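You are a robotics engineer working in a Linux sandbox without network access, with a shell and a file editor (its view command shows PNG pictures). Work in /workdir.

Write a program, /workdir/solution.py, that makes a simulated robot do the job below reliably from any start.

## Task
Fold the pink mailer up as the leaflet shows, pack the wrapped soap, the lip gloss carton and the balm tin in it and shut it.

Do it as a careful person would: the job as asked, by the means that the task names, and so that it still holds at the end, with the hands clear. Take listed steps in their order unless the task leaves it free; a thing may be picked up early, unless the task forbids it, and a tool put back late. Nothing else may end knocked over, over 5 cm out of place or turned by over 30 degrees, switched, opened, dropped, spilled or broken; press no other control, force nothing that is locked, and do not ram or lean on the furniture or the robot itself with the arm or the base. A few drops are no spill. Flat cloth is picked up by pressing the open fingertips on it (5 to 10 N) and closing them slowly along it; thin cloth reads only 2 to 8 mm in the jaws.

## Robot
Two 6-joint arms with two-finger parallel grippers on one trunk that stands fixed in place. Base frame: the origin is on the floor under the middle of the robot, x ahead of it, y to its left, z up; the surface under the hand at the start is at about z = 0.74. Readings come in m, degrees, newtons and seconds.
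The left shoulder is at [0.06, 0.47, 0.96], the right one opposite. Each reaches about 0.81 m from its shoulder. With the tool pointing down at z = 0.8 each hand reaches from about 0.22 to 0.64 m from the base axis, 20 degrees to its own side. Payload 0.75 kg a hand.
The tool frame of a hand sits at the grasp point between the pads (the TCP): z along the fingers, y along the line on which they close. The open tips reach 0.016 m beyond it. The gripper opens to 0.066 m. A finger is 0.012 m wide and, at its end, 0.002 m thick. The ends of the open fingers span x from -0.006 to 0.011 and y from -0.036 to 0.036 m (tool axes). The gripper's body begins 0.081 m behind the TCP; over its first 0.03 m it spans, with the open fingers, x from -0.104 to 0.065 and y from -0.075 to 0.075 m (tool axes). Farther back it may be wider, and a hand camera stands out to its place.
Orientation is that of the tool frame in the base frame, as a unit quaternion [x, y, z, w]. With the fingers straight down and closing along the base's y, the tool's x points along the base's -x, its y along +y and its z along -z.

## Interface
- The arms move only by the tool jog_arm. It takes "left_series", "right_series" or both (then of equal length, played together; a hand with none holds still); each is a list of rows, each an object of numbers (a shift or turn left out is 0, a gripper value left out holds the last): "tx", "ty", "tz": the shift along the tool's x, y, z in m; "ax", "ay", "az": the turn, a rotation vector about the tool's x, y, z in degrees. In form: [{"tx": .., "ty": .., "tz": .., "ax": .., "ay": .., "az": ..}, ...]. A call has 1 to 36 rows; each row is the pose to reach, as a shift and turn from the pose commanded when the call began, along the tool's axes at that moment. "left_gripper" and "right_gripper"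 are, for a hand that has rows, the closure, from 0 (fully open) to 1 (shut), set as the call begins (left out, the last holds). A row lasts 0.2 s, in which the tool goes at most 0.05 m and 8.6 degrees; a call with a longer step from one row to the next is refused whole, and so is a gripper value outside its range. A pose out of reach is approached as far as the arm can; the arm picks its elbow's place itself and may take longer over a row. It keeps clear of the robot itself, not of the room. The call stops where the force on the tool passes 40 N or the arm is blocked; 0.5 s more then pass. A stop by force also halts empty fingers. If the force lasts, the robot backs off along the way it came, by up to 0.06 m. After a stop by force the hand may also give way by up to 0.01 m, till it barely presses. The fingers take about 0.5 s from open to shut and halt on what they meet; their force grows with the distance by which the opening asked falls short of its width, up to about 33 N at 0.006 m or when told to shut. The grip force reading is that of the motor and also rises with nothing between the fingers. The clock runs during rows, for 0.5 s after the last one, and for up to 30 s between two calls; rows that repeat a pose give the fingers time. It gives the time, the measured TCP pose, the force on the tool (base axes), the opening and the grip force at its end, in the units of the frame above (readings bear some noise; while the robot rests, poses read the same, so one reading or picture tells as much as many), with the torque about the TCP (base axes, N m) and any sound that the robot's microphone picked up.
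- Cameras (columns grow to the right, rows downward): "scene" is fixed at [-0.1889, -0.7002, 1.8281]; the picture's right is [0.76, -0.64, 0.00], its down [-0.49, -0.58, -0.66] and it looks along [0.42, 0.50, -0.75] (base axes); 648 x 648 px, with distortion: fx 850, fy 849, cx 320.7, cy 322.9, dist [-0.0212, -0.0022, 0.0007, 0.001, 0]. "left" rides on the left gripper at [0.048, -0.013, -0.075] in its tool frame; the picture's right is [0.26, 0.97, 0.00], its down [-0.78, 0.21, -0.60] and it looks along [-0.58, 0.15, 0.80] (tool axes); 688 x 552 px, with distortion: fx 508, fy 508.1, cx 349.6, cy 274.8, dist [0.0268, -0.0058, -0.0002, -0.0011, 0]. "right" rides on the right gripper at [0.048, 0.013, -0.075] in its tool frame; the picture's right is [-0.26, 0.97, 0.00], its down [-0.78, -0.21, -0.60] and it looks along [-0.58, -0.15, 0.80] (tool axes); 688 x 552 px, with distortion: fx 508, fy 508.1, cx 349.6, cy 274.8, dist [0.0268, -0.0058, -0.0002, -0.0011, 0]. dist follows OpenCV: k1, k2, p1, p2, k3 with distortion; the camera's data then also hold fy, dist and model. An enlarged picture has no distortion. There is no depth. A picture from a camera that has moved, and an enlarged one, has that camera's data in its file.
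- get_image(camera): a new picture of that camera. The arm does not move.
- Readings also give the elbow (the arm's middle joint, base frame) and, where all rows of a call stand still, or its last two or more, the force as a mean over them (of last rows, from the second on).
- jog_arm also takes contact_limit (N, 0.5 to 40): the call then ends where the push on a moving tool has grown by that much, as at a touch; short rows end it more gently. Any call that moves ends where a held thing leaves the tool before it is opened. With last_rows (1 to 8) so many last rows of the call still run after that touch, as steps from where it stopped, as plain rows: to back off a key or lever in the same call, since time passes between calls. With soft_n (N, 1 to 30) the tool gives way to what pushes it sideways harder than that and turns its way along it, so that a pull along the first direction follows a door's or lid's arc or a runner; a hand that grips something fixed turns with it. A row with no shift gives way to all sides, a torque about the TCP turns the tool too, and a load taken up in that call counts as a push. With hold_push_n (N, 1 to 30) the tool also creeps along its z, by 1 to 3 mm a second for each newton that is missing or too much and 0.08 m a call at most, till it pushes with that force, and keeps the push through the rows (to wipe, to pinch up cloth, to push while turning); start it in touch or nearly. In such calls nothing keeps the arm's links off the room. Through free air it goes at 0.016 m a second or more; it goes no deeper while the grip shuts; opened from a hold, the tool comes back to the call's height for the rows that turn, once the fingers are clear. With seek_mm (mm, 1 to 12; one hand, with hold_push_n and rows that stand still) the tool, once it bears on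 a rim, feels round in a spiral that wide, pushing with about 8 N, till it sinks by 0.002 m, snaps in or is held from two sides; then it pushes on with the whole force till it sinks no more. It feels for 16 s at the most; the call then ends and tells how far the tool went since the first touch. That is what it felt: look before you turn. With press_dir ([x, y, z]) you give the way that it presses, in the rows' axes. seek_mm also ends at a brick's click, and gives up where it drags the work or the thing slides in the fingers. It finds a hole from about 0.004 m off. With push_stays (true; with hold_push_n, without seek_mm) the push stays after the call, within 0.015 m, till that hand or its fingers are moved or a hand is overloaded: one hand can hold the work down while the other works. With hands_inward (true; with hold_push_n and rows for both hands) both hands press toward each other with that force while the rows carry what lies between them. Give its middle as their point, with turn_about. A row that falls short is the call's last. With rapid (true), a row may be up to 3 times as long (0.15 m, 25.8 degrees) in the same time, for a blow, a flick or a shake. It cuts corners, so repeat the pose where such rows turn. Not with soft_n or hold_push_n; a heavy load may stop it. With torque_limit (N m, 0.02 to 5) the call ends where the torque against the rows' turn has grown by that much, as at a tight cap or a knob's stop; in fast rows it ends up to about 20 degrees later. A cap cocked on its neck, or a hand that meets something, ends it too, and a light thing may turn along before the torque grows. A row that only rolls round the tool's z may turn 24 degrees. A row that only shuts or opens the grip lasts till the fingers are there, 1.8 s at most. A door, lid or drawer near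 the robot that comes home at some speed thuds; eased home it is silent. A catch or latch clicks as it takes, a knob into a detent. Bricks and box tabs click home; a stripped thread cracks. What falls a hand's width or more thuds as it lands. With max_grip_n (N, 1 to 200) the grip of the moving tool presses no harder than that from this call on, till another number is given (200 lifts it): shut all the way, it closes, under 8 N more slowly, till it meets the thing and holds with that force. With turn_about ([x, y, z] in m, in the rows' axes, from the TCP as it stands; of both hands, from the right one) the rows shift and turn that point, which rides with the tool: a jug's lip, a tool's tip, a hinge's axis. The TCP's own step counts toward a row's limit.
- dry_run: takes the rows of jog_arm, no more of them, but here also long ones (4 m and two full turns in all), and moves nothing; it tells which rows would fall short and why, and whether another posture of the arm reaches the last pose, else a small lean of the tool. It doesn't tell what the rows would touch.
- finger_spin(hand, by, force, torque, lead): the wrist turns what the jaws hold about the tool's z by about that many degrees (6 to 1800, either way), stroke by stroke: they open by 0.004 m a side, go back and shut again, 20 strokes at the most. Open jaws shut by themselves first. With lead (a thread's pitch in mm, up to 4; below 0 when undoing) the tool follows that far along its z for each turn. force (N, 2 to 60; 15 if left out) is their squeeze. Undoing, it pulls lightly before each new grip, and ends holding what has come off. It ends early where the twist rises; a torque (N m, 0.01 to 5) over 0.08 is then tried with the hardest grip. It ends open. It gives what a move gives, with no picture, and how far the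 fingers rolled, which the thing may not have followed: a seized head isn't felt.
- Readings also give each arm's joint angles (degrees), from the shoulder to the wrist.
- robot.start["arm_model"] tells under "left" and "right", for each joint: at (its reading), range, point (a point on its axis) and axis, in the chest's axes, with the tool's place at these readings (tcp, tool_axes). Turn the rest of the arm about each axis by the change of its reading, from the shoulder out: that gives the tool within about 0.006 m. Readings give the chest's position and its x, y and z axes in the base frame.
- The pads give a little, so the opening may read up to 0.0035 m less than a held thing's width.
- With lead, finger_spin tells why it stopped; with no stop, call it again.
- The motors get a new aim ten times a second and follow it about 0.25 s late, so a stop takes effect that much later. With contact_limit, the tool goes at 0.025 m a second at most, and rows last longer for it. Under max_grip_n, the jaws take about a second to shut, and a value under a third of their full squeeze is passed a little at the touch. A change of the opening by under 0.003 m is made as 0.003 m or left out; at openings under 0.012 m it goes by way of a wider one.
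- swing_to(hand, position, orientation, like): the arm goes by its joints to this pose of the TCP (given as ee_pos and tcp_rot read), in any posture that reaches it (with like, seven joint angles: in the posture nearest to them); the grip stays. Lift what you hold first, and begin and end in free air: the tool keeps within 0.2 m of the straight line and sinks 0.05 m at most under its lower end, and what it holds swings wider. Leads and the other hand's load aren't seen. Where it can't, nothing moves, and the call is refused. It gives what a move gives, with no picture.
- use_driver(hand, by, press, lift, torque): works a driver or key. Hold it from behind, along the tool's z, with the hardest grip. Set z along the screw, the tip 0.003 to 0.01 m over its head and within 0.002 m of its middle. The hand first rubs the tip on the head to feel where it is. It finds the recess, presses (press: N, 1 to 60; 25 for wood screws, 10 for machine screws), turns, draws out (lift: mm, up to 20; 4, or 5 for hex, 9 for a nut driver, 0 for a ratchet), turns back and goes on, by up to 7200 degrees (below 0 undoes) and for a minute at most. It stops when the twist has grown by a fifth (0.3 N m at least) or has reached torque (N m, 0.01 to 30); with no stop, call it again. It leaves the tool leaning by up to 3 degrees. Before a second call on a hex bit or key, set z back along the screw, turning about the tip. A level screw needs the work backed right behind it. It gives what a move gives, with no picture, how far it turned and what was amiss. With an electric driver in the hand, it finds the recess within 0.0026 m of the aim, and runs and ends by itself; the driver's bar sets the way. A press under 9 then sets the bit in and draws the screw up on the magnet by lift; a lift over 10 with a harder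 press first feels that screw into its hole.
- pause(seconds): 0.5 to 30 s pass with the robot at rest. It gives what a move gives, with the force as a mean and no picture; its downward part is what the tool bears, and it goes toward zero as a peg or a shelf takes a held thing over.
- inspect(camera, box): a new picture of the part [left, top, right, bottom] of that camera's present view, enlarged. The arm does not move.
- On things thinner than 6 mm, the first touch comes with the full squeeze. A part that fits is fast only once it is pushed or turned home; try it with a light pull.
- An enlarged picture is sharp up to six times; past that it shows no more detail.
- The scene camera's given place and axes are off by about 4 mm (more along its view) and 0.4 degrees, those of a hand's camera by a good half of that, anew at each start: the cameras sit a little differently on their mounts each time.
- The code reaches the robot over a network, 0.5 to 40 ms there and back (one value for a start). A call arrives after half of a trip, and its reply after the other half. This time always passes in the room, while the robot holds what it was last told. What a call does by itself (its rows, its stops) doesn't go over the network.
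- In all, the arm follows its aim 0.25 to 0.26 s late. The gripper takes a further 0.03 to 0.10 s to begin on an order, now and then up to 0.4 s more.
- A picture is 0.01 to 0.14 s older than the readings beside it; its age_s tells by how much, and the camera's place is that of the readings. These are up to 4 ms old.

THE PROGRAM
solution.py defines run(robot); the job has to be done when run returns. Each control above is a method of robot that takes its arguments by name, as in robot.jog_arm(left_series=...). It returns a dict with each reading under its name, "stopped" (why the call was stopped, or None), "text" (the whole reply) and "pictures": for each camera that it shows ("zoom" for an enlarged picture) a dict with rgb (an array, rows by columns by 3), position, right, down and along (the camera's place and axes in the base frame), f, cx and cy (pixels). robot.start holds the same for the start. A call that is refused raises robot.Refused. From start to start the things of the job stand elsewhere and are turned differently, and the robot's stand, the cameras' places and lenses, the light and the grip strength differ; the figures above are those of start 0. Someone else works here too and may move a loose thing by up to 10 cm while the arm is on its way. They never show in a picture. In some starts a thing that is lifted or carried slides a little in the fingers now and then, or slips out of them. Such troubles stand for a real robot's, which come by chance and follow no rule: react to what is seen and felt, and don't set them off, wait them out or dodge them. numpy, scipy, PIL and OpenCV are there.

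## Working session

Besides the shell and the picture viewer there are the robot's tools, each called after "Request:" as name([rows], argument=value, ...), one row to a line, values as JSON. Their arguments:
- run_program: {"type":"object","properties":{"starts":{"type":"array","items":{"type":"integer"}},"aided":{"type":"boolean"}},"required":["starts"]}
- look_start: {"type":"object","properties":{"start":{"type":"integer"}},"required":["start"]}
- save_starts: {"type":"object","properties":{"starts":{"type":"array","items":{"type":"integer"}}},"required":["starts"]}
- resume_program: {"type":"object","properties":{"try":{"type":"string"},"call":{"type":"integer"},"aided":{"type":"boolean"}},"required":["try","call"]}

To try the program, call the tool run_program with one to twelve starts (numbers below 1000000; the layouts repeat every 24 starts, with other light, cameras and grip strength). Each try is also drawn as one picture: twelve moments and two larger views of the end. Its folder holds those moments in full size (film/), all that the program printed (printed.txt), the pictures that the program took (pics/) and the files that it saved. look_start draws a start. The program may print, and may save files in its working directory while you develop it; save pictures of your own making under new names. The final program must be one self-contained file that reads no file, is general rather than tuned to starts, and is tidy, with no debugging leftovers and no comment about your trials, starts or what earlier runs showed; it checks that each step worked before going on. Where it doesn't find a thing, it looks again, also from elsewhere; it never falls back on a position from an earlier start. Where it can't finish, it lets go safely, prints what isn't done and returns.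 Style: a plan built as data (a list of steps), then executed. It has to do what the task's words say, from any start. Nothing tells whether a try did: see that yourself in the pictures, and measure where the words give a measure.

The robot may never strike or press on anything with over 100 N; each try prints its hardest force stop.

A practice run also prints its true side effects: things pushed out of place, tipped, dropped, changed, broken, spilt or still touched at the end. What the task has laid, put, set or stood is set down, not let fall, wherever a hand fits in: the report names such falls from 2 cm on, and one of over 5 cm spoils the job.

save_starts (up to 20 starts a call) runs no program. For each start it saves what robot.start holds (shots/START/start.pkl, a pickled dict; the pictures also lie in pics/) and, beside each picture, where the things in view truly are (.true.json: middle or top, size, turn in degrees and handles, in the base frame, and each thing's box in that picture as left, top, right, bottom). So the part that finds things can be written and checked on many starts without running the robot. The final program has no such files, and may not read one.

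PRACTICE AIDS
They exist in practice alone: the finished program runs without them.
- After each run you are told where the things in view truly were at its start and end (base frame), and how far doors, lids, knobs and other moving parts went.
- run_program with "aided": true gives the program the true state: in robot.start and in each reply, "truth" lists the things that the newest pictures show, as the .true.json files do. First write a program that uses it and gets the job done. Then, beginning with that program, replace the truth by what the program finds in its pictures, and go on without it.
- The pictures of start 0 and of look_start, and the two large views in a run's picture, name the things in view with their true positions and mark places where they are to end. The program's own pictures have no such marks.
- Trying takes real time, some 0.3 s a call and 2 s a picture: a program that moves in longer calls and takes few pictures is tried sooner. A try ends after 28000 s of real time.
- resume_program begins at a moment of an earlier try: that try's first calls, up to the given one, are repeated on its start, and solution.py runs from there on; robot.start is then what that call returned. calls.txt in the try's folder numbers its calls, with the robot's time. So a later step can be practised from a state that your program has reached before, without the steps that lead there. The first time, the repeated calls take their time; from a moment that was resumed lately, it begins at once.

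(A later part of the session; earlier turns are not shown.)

View /tmp/m.png

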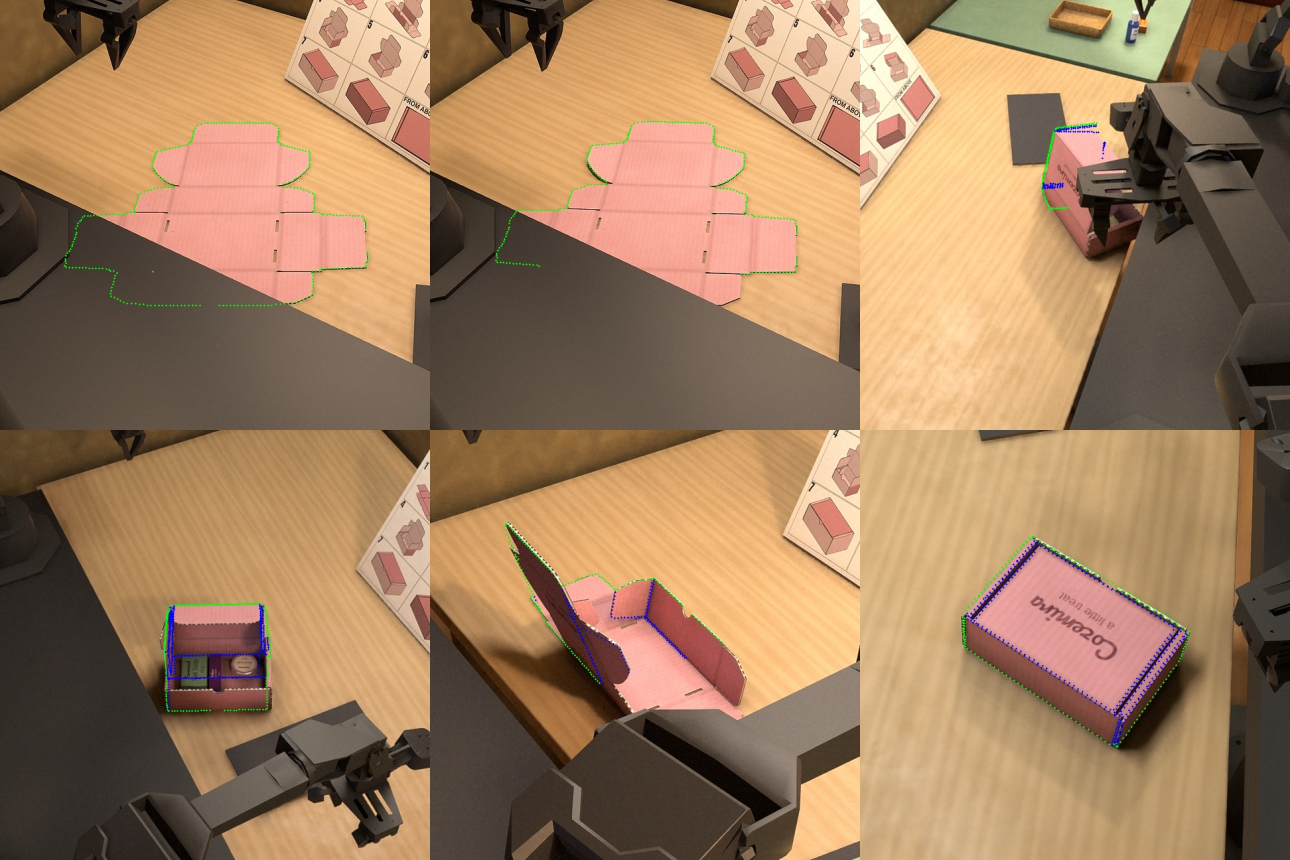

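```bash
cd /workdir; ls; wc -l src/*.py dev/*.py; cat src/10_geometry.py src/20_arm.py
```

```text
__pycache__
dev
out
pics
runs
shots
solution.py
src
start0
    97 src/10_geometry.py
   328 src/20_arm.py
    90 src/30_camera.py
   125 src/40_blank.py
    46 src/45_mailer.py
   177 src/46_sight.py
    65 src/47_ways.py
    49 src/48_items.py
    89 src/50_survey.py
   263 src/55_job.py
   503 src/60_steps.py
   100 src/70_plan.py
   121 dev/base0.py
    81 dev/coll.py
    65 dev/dry.py
   281 dev/harness.py
    17 dev/lib.py
    12 dev/mont.py
    18 dev/plot.py
    19 dev/rect.py
    66 dev/vis0.py
    16 dev/vtest.py
  2628 total
import re
from collections import namedtuple

import cv2
import numpy as np
from scipy import ndimage
from scipy.optimize import least_squares
from scipy.sparse.csgraph import dijkstra
from scipy.spatial import ConvexHull
from scipy.spatial.transform import Rotation

# Lengths are in metres and angles in degrees unless a name says otherwise.
MM = 0.001
TABLE = 0.74
HANDS = ("left", "right")
SENSE = {"left": -1, "right": 1}
OTHER = {"left": "right", "right": "left"}
EX, EY, EZ = np.eye(3)


class Trouble(Exception):
    """A step that could not be done."""


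# ---------------------------------------------------------------- geometry

def unit(v):
    v = np.asarray(v, float)
    return v / np.linalg.norm(v)


def turn(axis, degrees):
    return cv2.Rodrigues(np.asarray(axis, float) * np.radians(degrees))[0]


def pose(R, p=(0, 0, 0)):
    T = np.eye(4)
    T[:3, :3], T[:3, 3] = R, p
    return T


def shift(x=0.0, y=0.0, z=0.0):
    return pose(np.eye(3), (x, y, z))


def flat(x, y, yaw, z=0.0):
    return pose(turn(EZ, yaw), (x, y, z))


def yaw_of(T):
    return np.degrees(np.arctan2(T[1, 0], T[0, 0]))


def inv(T):
    return pose(T[:3, :3].T, -T[:3, :3].T @ T[:3, 3])


def apply(T, points):
    return np.asarray(points, float) @ T[:3, :3].T + T[:3, 3]


def twist(x):
    """The pose of a shift (m) and a rotation vector (radians)."""
    return pose(cv2.Rodrigues(np.array(x[3:6], float))[0], x[:3])


def rotvec(R):
    return Rotation.from_matrix(R[:3, :3]).as_rotvec()


def apart(A, B):
    """Distance and angle between two poses."""
    cosine = (np.trace(A[:3, :3].T @ B[:3, :3]) - 1) / 2
    return np.linalg.norm(A[:3, 3] - B[:3, 3]), np.degrees(np.arccos(np.clip(cosine, -1, 1)))


def blend(A, B, s):
    R = A[:3, :3] @ cv2.Rodrigues(rotvec(A[:3, :3].T @ B[:3, :3]) * s)[0]
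    return pose(R, A[:3, 3] * (1 - s) + B[:3, 3] * s)


def wrap(degrees, period=360):
    return (degrees + period / 2) % period - period / 2


def soften(r):
    """Residuals under a Cauchy loss."""
    return np.sign(r) * np.sqrt(np.log1p(r * r))


def facing(heading, tilt, roll=0.0):
    """Tool axes: fingers tilted from straight down toward a heading, then rolled.

    With no roll the jaws close along a level line and the camera is underneath."""
    return turn(EZ, heading) @ turn(EY, 180 - tilt) @ turn(EZ, roll)


# ---------------------------------------------------------------- one arm

UPPER_ARM, FOREARM, WRIST_TO_TCP, ELBOW_BEND = 0.3059, 0.3, 0.1997, 11.23
JOINT_LOW = np.array([-172, -100, 16, -165, -100, -162.0])
JOINT_HIGH = np.array([172, 67.5, 172, 165, 122, 162.0])
JOINT_FRICTION = np.array([0.15, 0.57, 0.4, 0.13, 0.25, 0.1])    # degrees of lag
JOINT_DRAG = np.array([0.0, 0.09, 0.0, 0.0, 0.0, 0.0])           # more lag, per N m of weight
JOINT_SAG = np.array([0.0, 0.215, 0.12, 0.4, 0.4, 0.0])          # degrees per N m of weight
JOINT_GIVE = np.array([0.4, 0.19, 0.15, 0.6, 0.6, 2.0])          # degrees per N m of push
FULL_OPENING = 0.066
TIP_X, TIP_Z = 0.0032, 0.0159
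FINGER_BALLS = np.array([(3, 1.5, 11, 5), (2, 5, -2, 9), (1, 9, -18, 14), (0, 15, -38, 21), (0, 15, -60, 25)]) * MM
HAND_BALLS = np.array([*[(0, y, -81, 23) for y in (-58, -29, 0, 29, 58)], (43, 10, -86, 29), (43, -10, -86, 29),
                       (0, 0, -120, 41), (0, 0, -160, 41), (-48, 0, -122, 24), (-84, 0, -108, 30)]) * MM
FOREARM_BALLS = 7


def tip(finger=0, opening=FULL_OPENING):
    """The end of a finger (-1 or 1 along the tool's y; 0 is between them), in tool axes."""
    return np.array([TIP_X, finger * opening / 2, TIP_Z])


def parked(name):
    return pose(facing(0, 0), (0.32, 0.47 if name == "left" else -0.42, 1.0))


class Arm:
    """Kinematics of an arm, with what has been learnt of its offsets and friction."""

    push = np.zeros(3)                     # the force that the fingertips are to press with

    def __init__(self, name):
        self.name = name
        self.sense = -1 if name == "left" else 1
        self.shoulder = np.array([0.06, -0.47 * self.sense, 0.96])
        self.offset = np.zeros(6)          # true joint angles less their readings
        self.camera = np.eye(4)            # the camera's true pose in the tool frame
        self.bias = np.zeros((2, 6))       # lag that the model misses, going down and up
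        self.lead = np.zeros(6)            # the way that each joint was last driven
        self.joints = self.aim = self.command = None
        self.home = parked(name)           # where the hand waits
        self.opening, self.shut = FULL_OPENING, False

    def chain(self, q):
        """The joints' axes, points on them and the tool's pose."""
        R1 = turn(EZ, self.sense * q[0])
        elbow = self.shoulder + R1 @ turn(EY, q[1] + ELBOW_BEND)[:, 2] * UPPER_ARM
        R2 = R1 @ turn(EY, q[1] + q[2])
        wrist = elbow + R2[:, 2] * FOREARM
        R3 = R2 @ turn(EZ, self.sense * q[3])
        R = R3 @ turn(EY, q[4]) @ turn(EZ, self.sense * q[5])
        axes = np.array([self.sense * EZ, R1[:, 1], R1[:, 1],
                         self.sense * R2[:, 2], R3[:, 1], self.sense * R[:, 2]])
        points = np.array([self.shoulder, self.shoulder, elbow, wrist, wrist, wrist])
        return axes, points, pose(R, wrist + R[:, 2] * WRIST_TO_TCP)

    def tool(self, q=None):
        return self.chain(self.joints if q is None else q)[2]

    def jacobian(self, q):
        """Shift of the TCP for a degree of each joint."""
        axes, points, T = self.chain(q)
        return np.cross(axes, T[:3, 3] - points).T * np.radians(1)

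    def solve(self, T):
        """Joint angles for a tool pose, or None where it is out of reach."""
        w = T[:3, 3] - WRIST_TO_TCP * T[:3, 2] - self.shoulder
        d = np.linalg.norm(w)
        if not 0.05 < d < UPPER_ARM + FOREARM:
            return None
        heading = np.degrees(np.arctan2(w[1], w[0]))
        bend = np.degrees(np.arccos((d * d - UPPER_ARM ** 2 - FOREARM ** 2) / (2 * UPPER_ARM * FOREARM)))
        lean = np.degrees(np.arctan2(np.hypot(w[0], w[1]), w[2])
                          - np.arccos((d * d + UPPER_ARM ** 2 - FOREARM ** 2) / (2 * UPPER_ARM * d)))
        R = (turn(EZ, heading) @ turn(EY, lean + bend)).T @ T[:3, :3]
        roll, pitch, spin = np.degrees([np.arctan2(R[1, 2], R[0, 2]), np.arccos(np.clip(R[2, 2], -1, 1)),
                                        np.arctan2(R[2, 1], -R[2, 0])])
        return np.array([self.sense * heading, lean - ELBOW_BEND, bend + ELBOW_BEND,
                         self.sense * roll, pitch, self.sense * spin])

    def margin(self, T):
        """Degrees that a pose leaves to the joints' limits and to a straight wrist."""
        q = self.solve(T)
        if q is None:
            return -90.0
        q = q - self.offset
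        return min((q - JOINT_LOW).min(), (JOINT_HIGH - q).min(), q[4] - 8)

    def body(self, q, opening=FULL_OPENING):
        """Balls that stand for the hand and the forearm: rows of a centre and a radius."""
        _, points, T = self.chain(q)
        balls = np.vstack([FINGER_BALLS + (0, opening / 2, 0, 0), FINGER_BALLS * (1, -1, 1, 1) - (0, opening / 2, 0, 0), HAND_BALLS])
        balls[:, :3] = apply(T, balls[:, :3])
        return np.vstack([balls, np.linspace([*points[3], 0.036], [*points[2], 0.05], FOREARM_BALLS)])

    def weight_torque(self, q):
        axes, points, T = self.chain(q)
        masses = ((0.79, 0.3 * points[1] + 0.7 * points[2], 1), (0.73, (points[2] + points[3]) / 2, 2),
                  (0.115, points[3] + 0.04 * T[:3, 2], 4), (0.6, apply(T, (-0.015, 0, -0.1)), 5))
        torque = np.zeros(6)
        for mass, centre, last in masses:
            lever = centre - points[:last + 1]
            torque[:last + 1] += 9.81 * mass * (lever[:, 0] * axes[:last + 1, 1] - lever[:, 1] * axes[:last + 1, 0])
        return torque

    def order(self, q, lead):
        """The pose to command for the joints to come to rest at q when driven the ways of lead."""
        up = (lead + 1) / 2
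        weight = self.weight_torque(q)
        lag = JOINT_SAG * weight - (JOINT_FRICTION + JOINT_DRAG * abs(weight)) * lead
        lag += self.bias[0] * (1 - up) + self.bias[1] * up - JOINT_GIVE * np.degrees(self.jacobian(q).T @ self.push)
        return self.tool(q - self.offset - lag)

    def read(self, reply):
        """Take the joints from a reply, refined by the finer reading of the TCP."""
        q = np.array(reply[self.name + "_joint angles"], float)[[0, 1, 3, 4, 5, 6]]
        J = self.jacobian(q)
        miss = np.array(reply[self.name + "_ee_pos"]) - self.tool(q)[:3, 3]
        q += J.T @ np.linalg.solve(J @ J.T + np.eye(3) * (0.12 * MM / 0.05) ** 2, miss)
        self.joints = q + self.offset
        self.opening = reply[self.name + "_opening"]

    def rest(self):
        """The robot holds the arm where it is read."""
        self.command = self.tool(self.joints - self.offset)
        self.aim, self.lead, self.push = self.joints.copy(), np.zeros(6), np.zeros(3)

    def learn(self, moved):
        """Take up the lag seen after a move through free air."""
        for j in np.flatnonzero((abs(self.lead) > 0.99) & moved):
            self.bias[int(self.lead[j] > 0), j] += np.clip(0.85 * (self.joints[j] - self.aim[j]), -0.5, 0.5)
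        self.bias = np.clip(self.bias, -0.8, 0.8)


# ---------------------------------------------------------------- both arms

class Rig:
    """Moves both arms along paths of true tool poses."""

    def __init__(self, robot):
        self.robot, self.clicks = robot, 0
        self.arms = {name: Arm(name) for name in HANDS}
        self.note(robot.start)
        for arm in self.arms.values():
            arm.rest()
            arm.camera = inv(arm.command) @ camera_pose(robot.start["pictures"][arm.name])
        if robot.start["pictures"]["scene"]["position"][1] > 0.4:    # keep out of a view from the left
            self.arms["left"].home = pose(facing(-62, 0), (0.18, 0.23, 1.03))

    def note(self, reply):
        self.reply = reply
        self.clicks += sum(line.count("click") for line in reply.get("text", "").splitlines() if line.startswith("heard"))
        for arm in self.arms.values():
            arm.read(reply)

    def anchor(self, names=HANDS):
        """Make the commanded poses known."""
        for arm in (self.arms[name] for name in names):
            self.note(self.robot.swing_to(
                hand=arm.name, position=arm.command[:3, 3].tolist(),
                orientation=Rotation.from_matrix(arm.command[:3, :3]).as_quat().tolist()))

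    def picture(self, camera):
        return self.robot.get_image(camera=camera)["pictures"][camera]

    def send(self, orders, jaws, **options):
        """Play commanded poses; tell whether they ran to their end."""
        while any(orders.values()):
            call, played = dict(options), 36
            for name, poses in orders.items():
                steps = [inv(self.arms[name].command) @ T for T in poses[:played]]
                call[name + "_series"] = [
                    dict(zip(("tx", "ty", "tz", "ax", "ay", "az"), [*S[:3, 3].tolist(), *np.degrees(rotvec(S)).tolist()]))
                    for S in steps]
                if name in jaws:
                    self.arms[name].shut = jaws[name] < MM
                    call[name + "_gripper"] = float(np.clip(1 - jaws[name] / FULL_OPENING, 0, 1))
            self.note(self.robot.jog_arm(**call))
            stop = self.reply["stopped"] or ""
            if "held thing left" in stop:
                row = re.search(r"row (\d+)", stop)
                played = min(int(row.group(1)) if row else 1, len(steps))
                orders = self.rejoin({name: poses[played - 1:] for name, poses in orders.items()})
            elif "commanded pose is now the measured" in stop:
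                idle = {name: [arm.command] for name, arm in self.arms.items() if name not in orders and arm.push.any()}
                rows = self.rejoin(idle, moved=[name for name in HANDS if name not in idle])
                if idle:
                    self.send({name: rows[name] for name in idle}, {})
                return False
            elif "out of reach" in self.reply["text"]:
                self.recover(orders)
                return max(map(float, re.findall(r"short by ([\d.]+) m", self.reply["text"])), default=1) < 0.007
            else:
                for name, poses in orders.items():
                    self.arms[name].command = poses[:played][-1]
                orders = {name: poses[played:] for name, poses in orders.items()}
        return True

    def rejoin(self, rest, moved=()):
        """After a stop, the orders that lead both hands back to the rest of their way."""
        kept = {arm: (arm.aim, arm.lead, arm.push) for name, arm in self.arms.items() if name not in moved}
        count = max([1, *map(len, rest.values())])
        rest = {name: rest.get(name, [arm.command] * count) for name, arm in self.arms.items()}
        self.recover(HANDS)
        for arm, state in kept.items():
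            arm.aim, arm.lead, arm.push = state
        orders = {name: [arm.command] for name, arm in self.arms.items()}
        self.extend(orders, {name: poses[0] for name, poses in rest.items()})
        return {name: orders[name][1:] + rest[name][1:] for name in HANDS}

    def recover(self, names):
        """After a stop, take up from where the hands are."""
        for arm in (self.arms[name] for name in names):
            arm.rest()
            arm.command = arm.order(arm.aim, arm.lead)
        try:
            self.anchor(names)
        except self.robot.Refused:
            for name in names:
                self.arms[name].rest()

    def play(self, tracks, jaws=None, pushes=None, wait=0, free=False, **options):
        """Follow rows of true joint angles, leading each joint by its friction."""
        jaws, pushes = jaws or {}, pushes or {}
        arms = [self.arms[name] for name in set(tracks) | set(jaws)]
        count = max([len(rows) for rows in tracks.values()] + [1])
        before = {arm.name: arm.joints.copy() for arm in arms}
        orders = {arm.name: [arm.command] for arm in arms}
        for k in range(count):
            goals, leads = {}, {}
            for arm in arms:
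                rows = tracks.get(arm.name, [arm.aim])
                goals[arm] = rows[min(k, len(rows) - 1)]
                leads[arm] = np.clip(arm.lead + (goals[arm] - arm.aim) / 0.04, -1, 1)
            if any(abs(leads[arm] - arm.lead)[1:3].max() > 1 for arm in arms):
                self.extend(orders, {arm.name: arm.order(arm.aim, leads[arm]) for arm in arms})
            for arm in arms:
                arm.bias *= np.exp(-abs(goals[arm] - arm.aim) / 25)
                arm.aim, arm.lead = goals[arm], leads[arm]
                arm.push = pushes[arm.name][k] if arm.name in pushes else arm.push
            self.extend(orders, {arm.name: arm.order(arm.aim, arm.lead) for arm in arms})
        done = self.send({name: poses[1:] + poses[-1:] * wait for name, poses in orders.items()}, jaws, **options)
        if done and free:
            for arm in arms:
                arm.learn(abs(arm.joints - before[arm.name]) > 0.15)
        return done

    @staticmethod
    def extend(orders, poses):
        """Add one pose for each hand, in as many rows as the longest step needs."""
        gaps = [apart(orders[name][-1], T) for name, T in poses.items()]
        count = int(max(max(d / 0.047, a / 8.0) for d, a in gaps)) + 1
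        for name, T in poses.items():
            last = orders[name][-1]
            orders[name] += [blend(last, T, (k + 1) / count) for k in range(count)]

    def reach(self, name, T):
        q = self.arms[name].solve(T)
        if q is None:
            raise Trouble(f"a pose is out of the {name} hand's reach")
        return q

    def line(self, ways, speed=0.05, forces=None, **options):
        """Go straight through the poses given for each hand, pushing with the forces given for them."""
        ways = {name: [way] if isinstance(way, np.ndarray) else list(way) for name, way in ways.items()}
        at = {name: self.arms[name].tool(self.arms[name].aim) for name in ways}
        tracks, pushes = {name: [] for name in ways}, {name: [self.arms[name].push] for name in forces or {}}
        for k in range(max(map(len, ways.values()))):
            to = {name: way[min(k, len(way) - 1)] for name, way in ways.items()}
            longest = max(max(d, a * 0.0015) for d, a in (apart(at[name], to[name]) for name in ways))
            count = int(longest / (0.2 * speed) + 0.8) or 1
            for name in ways:
                tracks[name] += [self.reach(name, blend(at[name], to[name], (i + 1) / count)) for i in range(count)]
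            for name, rows in pushes.items():
                rows += list(np.linspace(rows[-1], forces[name][k], count + 1)[1:])
            at = to
        return self.play(tracks, pushes={name: rows[1:] for name, rows in pushes.items()}, **options)

    def glide(self, ways, **options):
        """Go through the poses given for each hand by turning the joints evenly."""
        ways = {name: [way] if isinstance(way, np.ndarray) else list(way) for name, way in ways.items()}
        at = {name: self.arms[name].aim for name in ways}
        tracks = {name: [] for name in ways}
        legs = max(map(len, ways.values()))
        for k in range(legs):
            to = {name: self.reach(name, way[min(k, len(way) - 1)]) for name, way in ways.items()}
            count = int(max((abs(to[name] - at[name]) / (3.5, 3.5, 4.5, 6, 6, 7)).max() for name in ways)) + 1
            shares = list((np.arange(count) + 1) / count)
            if k == legs - 1:
                shares[-1:] = [1 - 0.4 / count, 1 - 0.1 / count, 1]
            for name in ways:
                tracks[name] += [at[name] + (to[name] - at[name]) * s for s in shares]
            at = to
        return self.play(tracks, **{"free": True, **options})

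    def settle(self, *names, within=0.6 * MM):
        """Correct hands that stand in free air until they are where they were sent."""
        for _ in range(4):
            orders = {}
            for arm in (self.arms[name] for name in names):
                miss, J = arm.aim - arm.joints, arm.jacobian(arm.aim)
                if np.linalg.norm(J @ miss) > within:
                    wrong = np.linalg.norm(J, axis=0) * abs(miss) > within / 3
                    arm.lead[wrong] = np.sign(miss[wrong])
                    orders[arm.name] = wrong
            if not orders:
                return
            self.play({name: [self.arms[name].aim] for name in orders})
            for name, wrong in orders.items():
                self.arms[name].learn(wrong)

    def press(self, forces):
        """Have hands that touch something press down on it from where they are."""
        orders = {}
        for name, force in forces.items():
            arm = self.arms[name]
            first, start = arm.push, arm.tool(arm.aim)
            start[2, 3] = arm.tool()[2, 3]
            arm.aim, orders[name] = self.reach(name, start), []
            for share in (0.25, 0.5, 0.75, 1, 1):
                arm.push = first * (1 - share) - EZ * force * share
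                orders[name].append(arm.order(arm.aim, arm.lead))
        return self.send(orders, {})

    def jaws(self, openings, wait=3, **options):
        return self.play({}, jaws=openings, wait=wait, **options)
```

```bash
cd /workdir; cat src/30_camera.py src/40_blank.py src/45_mailer.py
```

```text
# ---------------------------------------------------------------- cameras

def camera_pose(picture):
    R = np.column_stack([picture["right"], picture["down"], picture["along"]])
    return pose(Rotation.from_matrix(R).as_matrix(), picture["position"])


def pixels(picture, points):
    """Where points, given in the camera's axes, lie in the picture."""
    depth = np.maximum(points[..., 2], 1e-3)
    x, y = points[..., 0] / depth, points[..., 1] / depth
    if picture.get("dist") is not None:
        k1, k2, p1, p2, _ = picture["dist"]
        r2 = np.minimum(x * x + y * y, 2)
        gain = 1 + k1 * r2 + k2 * r2 * r2
        x, y = (x * gain + 2 * p1 * x * y + p2 * (r2 + 2 * x * x),
                y * gain + p1 * (r2 + 2 * y * y) + 2 * p2 * x * y)
    return np.stack([picture["cx"] + picture["f"] * x, picture["cy"] + picture.get("fy", picture["f"]) * y], -1)


def sample(image, at):
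    at = np.clip(at, -1e4, 1e4).astype(np.float32)
    return cv2.remap(image, at[..., 0], at[..., 1], cv2.INTER_LINEAR, borderMode=cv2.BORDER_REPLICATE)


def in_view(picture, at, border=3):
    height, width = picture["rgb"].shape[:2]
    return (at[..., 0] > border) & (at[..., 0] < width - 1 - border) & \
        (at[..., 1] > border) & (at[..., 1] < height - 1 - border)


def edge_normals(picture, T, points, along, inside):
    """Picture places of edge points and the normals there that lead away from the inside points."""
    at = pixels(picture, apply(T, points))
    tangent = pixels(picture, apply(T, points + 1e-4 * along)) - at
    normal = tangent[:, ::-1] * (1, -1) / (np.linalg.norm(tangent, axis=1, keepdims=True) + 1e-12)
    return at, normal * np.sign(((at - pixels(picture, apply(T, inside))) * normal).sum(1, keepdims=True))


def finger_outline():
    """Points, directions and inner points of the open fingers' ends as the hand's camera sees them."""
    points, along = [], []
    for side in (-1, 1):
        for share, back in zip(np.linspace(0.15, 0.85, 8), np.linspace(2, 16, 8)):
            points += [(8.05 - 9.67 * share, side * 33, 15.9),
                       (-1.62 - 0.352 * back, side * (33 + 0.095 * back), 15.9 - back),
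                       (8.05 + 0.209 * back, side * (35.9 + 0.408 * back), 15.9 - back)]
            along += [(1, 0, 0), (-0.352, side * 0.095, -1), (0.209, side * 0.408, -1)]
    points = np.array(points) * MM
    return points, np.array(along, float), np.sign(points) * (0, 0.034, 0) + (0.002, 0, 0.006)


def fit_mount(pictures, camera):
    """The camera's pose in the tool frame, from where the open fingers show in its pictures."""
    points, along, inside = finger_outline()
    greys = [cv2.GaussianBlur(p["rgb"].astype(np.float32).mean(2), (0, 0), 0.8) for p in pictures]
    x = np.zeros(6)
    for span in (40, 25, 12, 6, 3):
        at, normal = edge_normals(pictures[0], inv(camera @ twist(x)), points, along, inside)
        steps = np.arange(-span, span + 0.01, 0.25)
        rise = 0
        for grey in greys:
            profile = sample(grey, at[:, None] + steps[:, None] * normal[:, None])
            rise += ndimage.gaussian_filter1d(profile, 3, order=1) / (ndimage.minimum_filter1d(profile, 25) + 40)
        seen = at + steps[rise.argmax(1), None] * normal

        def misses(x):
            across = ((pixels(pictures[0], apply(inv(camera @ twist(x)), points)) - seen) * normal).sum(1)
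            return np.r_[soften(across / max(span / 6, 0.5)), x[:3] / 0.0025, x[3:] / 0.004]
        x = least_squares(misses, x, x_scale=0.003).x
    return camera @ twist(x)


def pink_map(picture):
    """A picture that is positive on the pink card, and the brightness as a share of the card's."""
    if "pink" not in picture:
        smooth = cv2.GaussianBlur(picture["rgb"].astype(np.float32), (0, 0), 0.8) + 8
        red, green, blue = np.moveaxis(smooth, 2, 0)
        hue, light = np.log(blue / green) + 0.9 * np.log(red / green), smooth.max(2)
        lit = light > 0.35 * np.percentile(light, 80)
        wood = min(np.percentile(hue[lit], 15), -0.12)
        rosy = lit & (hue > max(wood + 0.3, 0.05))
        card = np.median(hue[rosy]) if rosy.sum() > 500 else 0.27
        light /= np.median(light[rosy]) if rosy.sum() > 500 else 200
        picture["hue"] = ((hue - wood) / (card - wood)).astype(np.float32)
        picture["light"] = light
        picture["pink"] = np.minimum(picture["hue"] - 0.6, light - 0.55).astype(np.float32)
    return picture["pink"], picture["light"]


# ---------------------------------------------------------------- the flat blank
# The mailer's frame lies on the table under the middle of its floor: x (u) runs to the
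# right along the front wall, y (v) toward the lid.

CARD = 3 * MM
HALF_OUTLINE = np.array([
    (0, -111), (6, -113), (9.5, -117), (11, -122), (90.6, -122), (90.6, -120.4), (120, -118.4), (145, -104.8),
    (145, -66.4), (141.4, -62.4), (141.4, -60.5), (156.4, -60.5), (156.4, -56.4), (224.4, -53.2), (224.4, -42),
    (227.5, -40), (227.5, -22), (224.4, -20), (224.4, 20), (227.5, 22), (227.5, 40), (224.4, 42), (224.4, 53.2),
    (156.4, 56.4), (156.4, 60.5), (141.4, 60.5), (141.4, 62.4), (145, 66.4), (145, 104.4), (120, 118.2),
    (90.6, 120.2), (90.6, 122.6), (82, 122.6), (82, 125), (91, 126.6), (100, 131), (108.4, 137), (116.4, 144.6),
    (124.4, 154.4), (130.4, 162.6), (136, 173), (136, 211.6), (82, 230), (82, 237.2), (77.4, 237.2), (77.4, 273),
    (75.4, 281.6), (70.4, 288.8), (63.6, 293), (57, 294), (0, 294)]) * MM
OUTLINE = np.vstack([HALF_OUTLINE[:-1], (HALF_OUTLINE * (-1, 1))[:0:-1]])
SLOTS = [(np.array([(-2.3, -12.3), (-2.3, 12.3), (2.3, 12.3), (2.3, -12.3)]) + (u, v)) * MM
         for u in (-86.9, 86.9) for v in (-31, 31)]


def along_polygon(polygon, step, shortest=4 * MM):
    """Points spread over a polygon's sides, and the sides' directions."""
    points, along = [], []
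    for a, b in zip(polygon, np.roll(polygon, -1, 0)):
        length = np.linalg.norm(b - a)
        if length >= shortest:
            count = max(1, int(length / step))
            points += [a + (b - a) * (k + 0.5) / count for k in range(count)]
            along += [(b - a) / length] * count
    return np.array(points), np.array(along)


def blank_edges():
    parts = [along_polygon(OUTLINE, 4 * MM)] + [along_polygon(slot, 8 * MM) for slot in SLOTS]
    points, along = (np.vstack(rows) for rows in zip(*parts))
    points, along = np.insert(points, 2, CARD, 1), np.insert(along, 2, 0, 1)
    return points, along, points + np.cross(EZ, along) * MM


def match_blank(picture, T, span):
    """Find the blank's edges near where they would be with the blank at T in the camera's axes."""
    pink, light = pink_map(picture)
    points, along, inside = blank_edges()
    at, normal = edge_normals(picture, T, points, along, inside)
    steps = np.arange(-span, span + 0.01, 0.5 if span < 12 else 1)
    profile = sample(pink, at[:, None] + steps[:, None] * normal[:, None])
    leaves = (profile[:, :-1] > 0) & (profile[:, 1:] <= 0)
    where = steps[:-1] + (steps[1] - steps[0]) * profile[:, :-1] / np.where(leaves, -np.diff(profile), 1)
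    if span > 8:
        leaves &= sample(light, at[:, None] + (where + 14)[..., None] * normal[:, None]) > 0.3
    nearest = np.arange(len(at)), np.where(leaves, abs(where), 1e9).argmin(1)
    found = leaves[nearest] & in_view(picture, at) & (apply(T, points)[:, 2] > 0.03)
    return points[found], (at + where[nearest][:, None] * normal)[found], normal[found]


def blank_misses(picture, T, match):
    points, seen, normal = match
    return ((pixels(picture, apply(T, points)) - seen) * normal).sum(1)


def fit_blank(picture, guess, slack=(0.02, 0.1), spans=(70, 50, 35, 20, 10, 5, 3)):
    """The blank's pose in the camera's axes, and the edges that agree with it."""
    x = np.zeros(6)
    for span in spans:
        match = match_blank(picture, twist(x) @ guess, span)
        x = least_squares(lambda x: np.r_[soften(blank_misses(picture, twist(x) @ guess, match) / max(span / 6, 0.6)),
                                          x[:3] / slack[0], x[3:] / slack[1]],
                          x, max_nfev=15, x_scale=[0.01] * 3 + [0.05] * 3).x
    T = twist(x) @ guess
    good = abs(blank_misses(picture, T, match)) < 1.2
    return T, tuple(part[good] for part in match)


def table_view(picture, image, step=0.004, z=TABLE):
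    """An image of a fixed camera, seen from straight above: rows along x, columns along y."""
    x, y = np.meshgrid(np.arange(0, 0.9, step), np.arange(-0.65, 0.7, step), indexing="ij")
    at = pixels(picture, apply(inv(camera_pose(picture)), np.stack([x, y, np.full_like(x, z)], -1)))
    return sample(image, at), in_view(picture, at, 0), (0, -0.65)


def find_blank(picture):
    """The flat blank's pose on the table in the scene picture, and the share of it that shows."""
    step = 0.004
    pink, light = pink_map(picture)
    score = np.where(pink > 0, 1.0, np.where((picture["hue"] < 0.35) & (light > 0.4), -1.0, 0)).astype(np.float32)
    view, shown, corner = table_view(picture, score, step)
    view = cv2.copyMakeBorder(view * shown, 85, 85, 85, 85, cv2.BORDER_CONSTANT)
    best = (-1e9,)
    for yaw in range(-180, 180, 3):
        shape = np.zeros((171, 171), np.float32)
        corners = (OUTLINE @ turn(EZ, yaw)[:2, :2].T / step + 85)[:, ::-1]
        cv2.fillPoly(shape, [np.round(corners * 16).astype(np.int32)], 1, shift=4)
        fit = cv2.matchTemplate(view, 2 * shape - cv2.dilate(shape, np.ones((9, 9))), cv2.TM_CCORR) / shape.sum()
        row, column = np.unravel_index(fit.argmax(), fit.shape)
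        best = max(best, (fit.max(), corner[0] + row * step, corner[1] + column * step, yaw))
    x, seeing = np.array(best[1:]), inv(camera_pose(picture))
    for span in (10, 6, 4, 3):
        match = match_blank(picture, seeing @ flat(*x, TABLE), span)
        if len(match[0]) < 30:
            return flat(*x, TABLE), 0.0
        x = least_squares(lambda x: soften(blank_misses(picture, seeing @ flat(*x, TABLE), match)),
                          x, x_scale=(0.01, 0.01, 3)).x
    return flat(*x, TABLE), (abs(blank_misses(picture, seeing @ flat(*x, TABLE), match)) < 1.5).sum() / len(blank_edges()[0])


def calibrate(arms, views, guess):
    """Joint offsets of both arms and the blank's pose, from hand pictures of the flat blank.

    A view is an arm, its joint readings, and the blank's pose in that camera with its edges."""
    start = np.r_[guess[:2, 3], yaw_of(guess), TABLE]

    def misses(x, floor):
        out = [(x[:4] - start) / (0.012, 0.012, 1.5, 0.002), (x[4:].reshape(2, 6) / (2, 1.5, 1.5, 4, 4, 4)).ravel()]
        for arm, readings, seen, match in views:
            offset = x[4:10] if arm.name == "left" else x[10:]
            error = inv(seen) @ inv(arm.tool(readings + offset) @ arm.camera) @ flat(*x[:4])
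            points = match[0]
            middle = points.mean(0)
            out.append(soften(np.r_[(apply(error, middle) - middle) / 0.0012, rotvec(error) / 0.004] / floor) * floor)
        return np.concatenate(out)
    x = np.r_[start, arms["left"].offset, arms["right"].offset]
    for floor in (20, 4, 2):
        x = least_squares(misses, x, args=(floor,), x_scale=np.r_[0.01, 0.01, 1, 0.01, np.ones(12)]).x
    spread = np.sqrt(np.mean(misses(x, 2)[16:] ** 2))
    return flat(*x[:4]), {"left": x[4:10], "right": x[10:]}, spread


# ---------------------------------------------------------------- the mailer's panels

def both_halves(half):
    return half + [(-u, v) for u, v in half[::-1] if u]


def panel_table():
    """For each panel: its parent, a point of its crease, the way out from it, and its outline (mm, laid flat)."""
    table = {
        "floor": (None, (0, 0), (0, 0), both_halves([(94, -59.5), (94, 59.5)])),
        "front wall": ("floor", (0, -59.5), (0, -1),
                       both_halves([(0, -111), (6, -113), (9.5, -117), (11, -122), (90.6, -122), (90.6, -59.5)])),
        "back wall": ("floor", (0, 59.5), (0, 1), both_halves([(90.6, 59.5), (90.6, 122.5), (82, 122.5)])),
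        "lid": ("back wall", (0, 122.5), (0, 1), both_halves([(82, 122.5), (82, 230), (82, 237), (77.4, 237)])),
        "tuck flap": ("lid", (0, 237), (0, 1), both_halves(
            [(77.4, 237), (77.4, 273), (75.4, 281.6), (70.4, 288.8), (63.6, 293), (57, 294)]))}
    ear = [(90.6, 62.4), (141.4, 62.4), (145, 66.4), (145, 104.6), (120, 118.3), (90.6, 120.3)]
    for side, sense in (("left", -1), ("right", 1)):
        for name, parent, crease, outline in (
                ("front ear", "front wall", 90.6, [(u, -v) for u, v in ear[::-1]]),
                ("back ear", "back wall", 90.6, ear),
                ("outer wall", "floor", 94, [(94, -60.5), (157, -60.5), (157, -56.4), (157, 56.4), (157, 60.5), (94, 60.5)]),
                ("wall top", side + " outer wall", 157, [(157, -56.4), (164, -56.1), (164, 56.1), (157, 56.4)]),
                ("inner wall", side + " wall top", 164, [
                    (164, -56.1), (224.4, -53.2), (224.4, -42), (227.5, -40), (227.5, -22), (224.4, -20), (224.4, 20),
                    (227.5, 22), (227.5, 40), (224.4, 42), (224.4, 53.2), (164, 56.1)]),
                ("lid wing", "lid", 82, [(82, 125), (91, 126.6), (100, 131), (108.4, 137), (116.4, 144.6), (124.4, 154.4),
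                                         (130.4, 162.6), (136, 173), (136, 211.6), (82, 230)])):
            table[f"{side} {name}"] = (parent, (sense * crease, 0), (sense, 0), [(sense * u, v) for u, v in outline[::sense]])
    return {name: (parent, np.array([*point, 1.5]) * MM, np.array([*out, 0.0]), np.array(outline) * MM)
            for name, (parent, point, out, outline) in table.items()}


PANELS = panel_table()


def panel_poses(angles):
    """For each panel, the pose that takes it from the flat blank to its folded place."""
    poses = {}
    for name, (parent, point, out, _) in PANELS.items():
        if parent is None:
            poses[name] = np.eye(4)
        else:
            R = turn(np.cross(out, EZ), angles.get(name, 0.0))
            poses[name] = poses[parent] @ pose(R, point - R @ point)
    return poses
```

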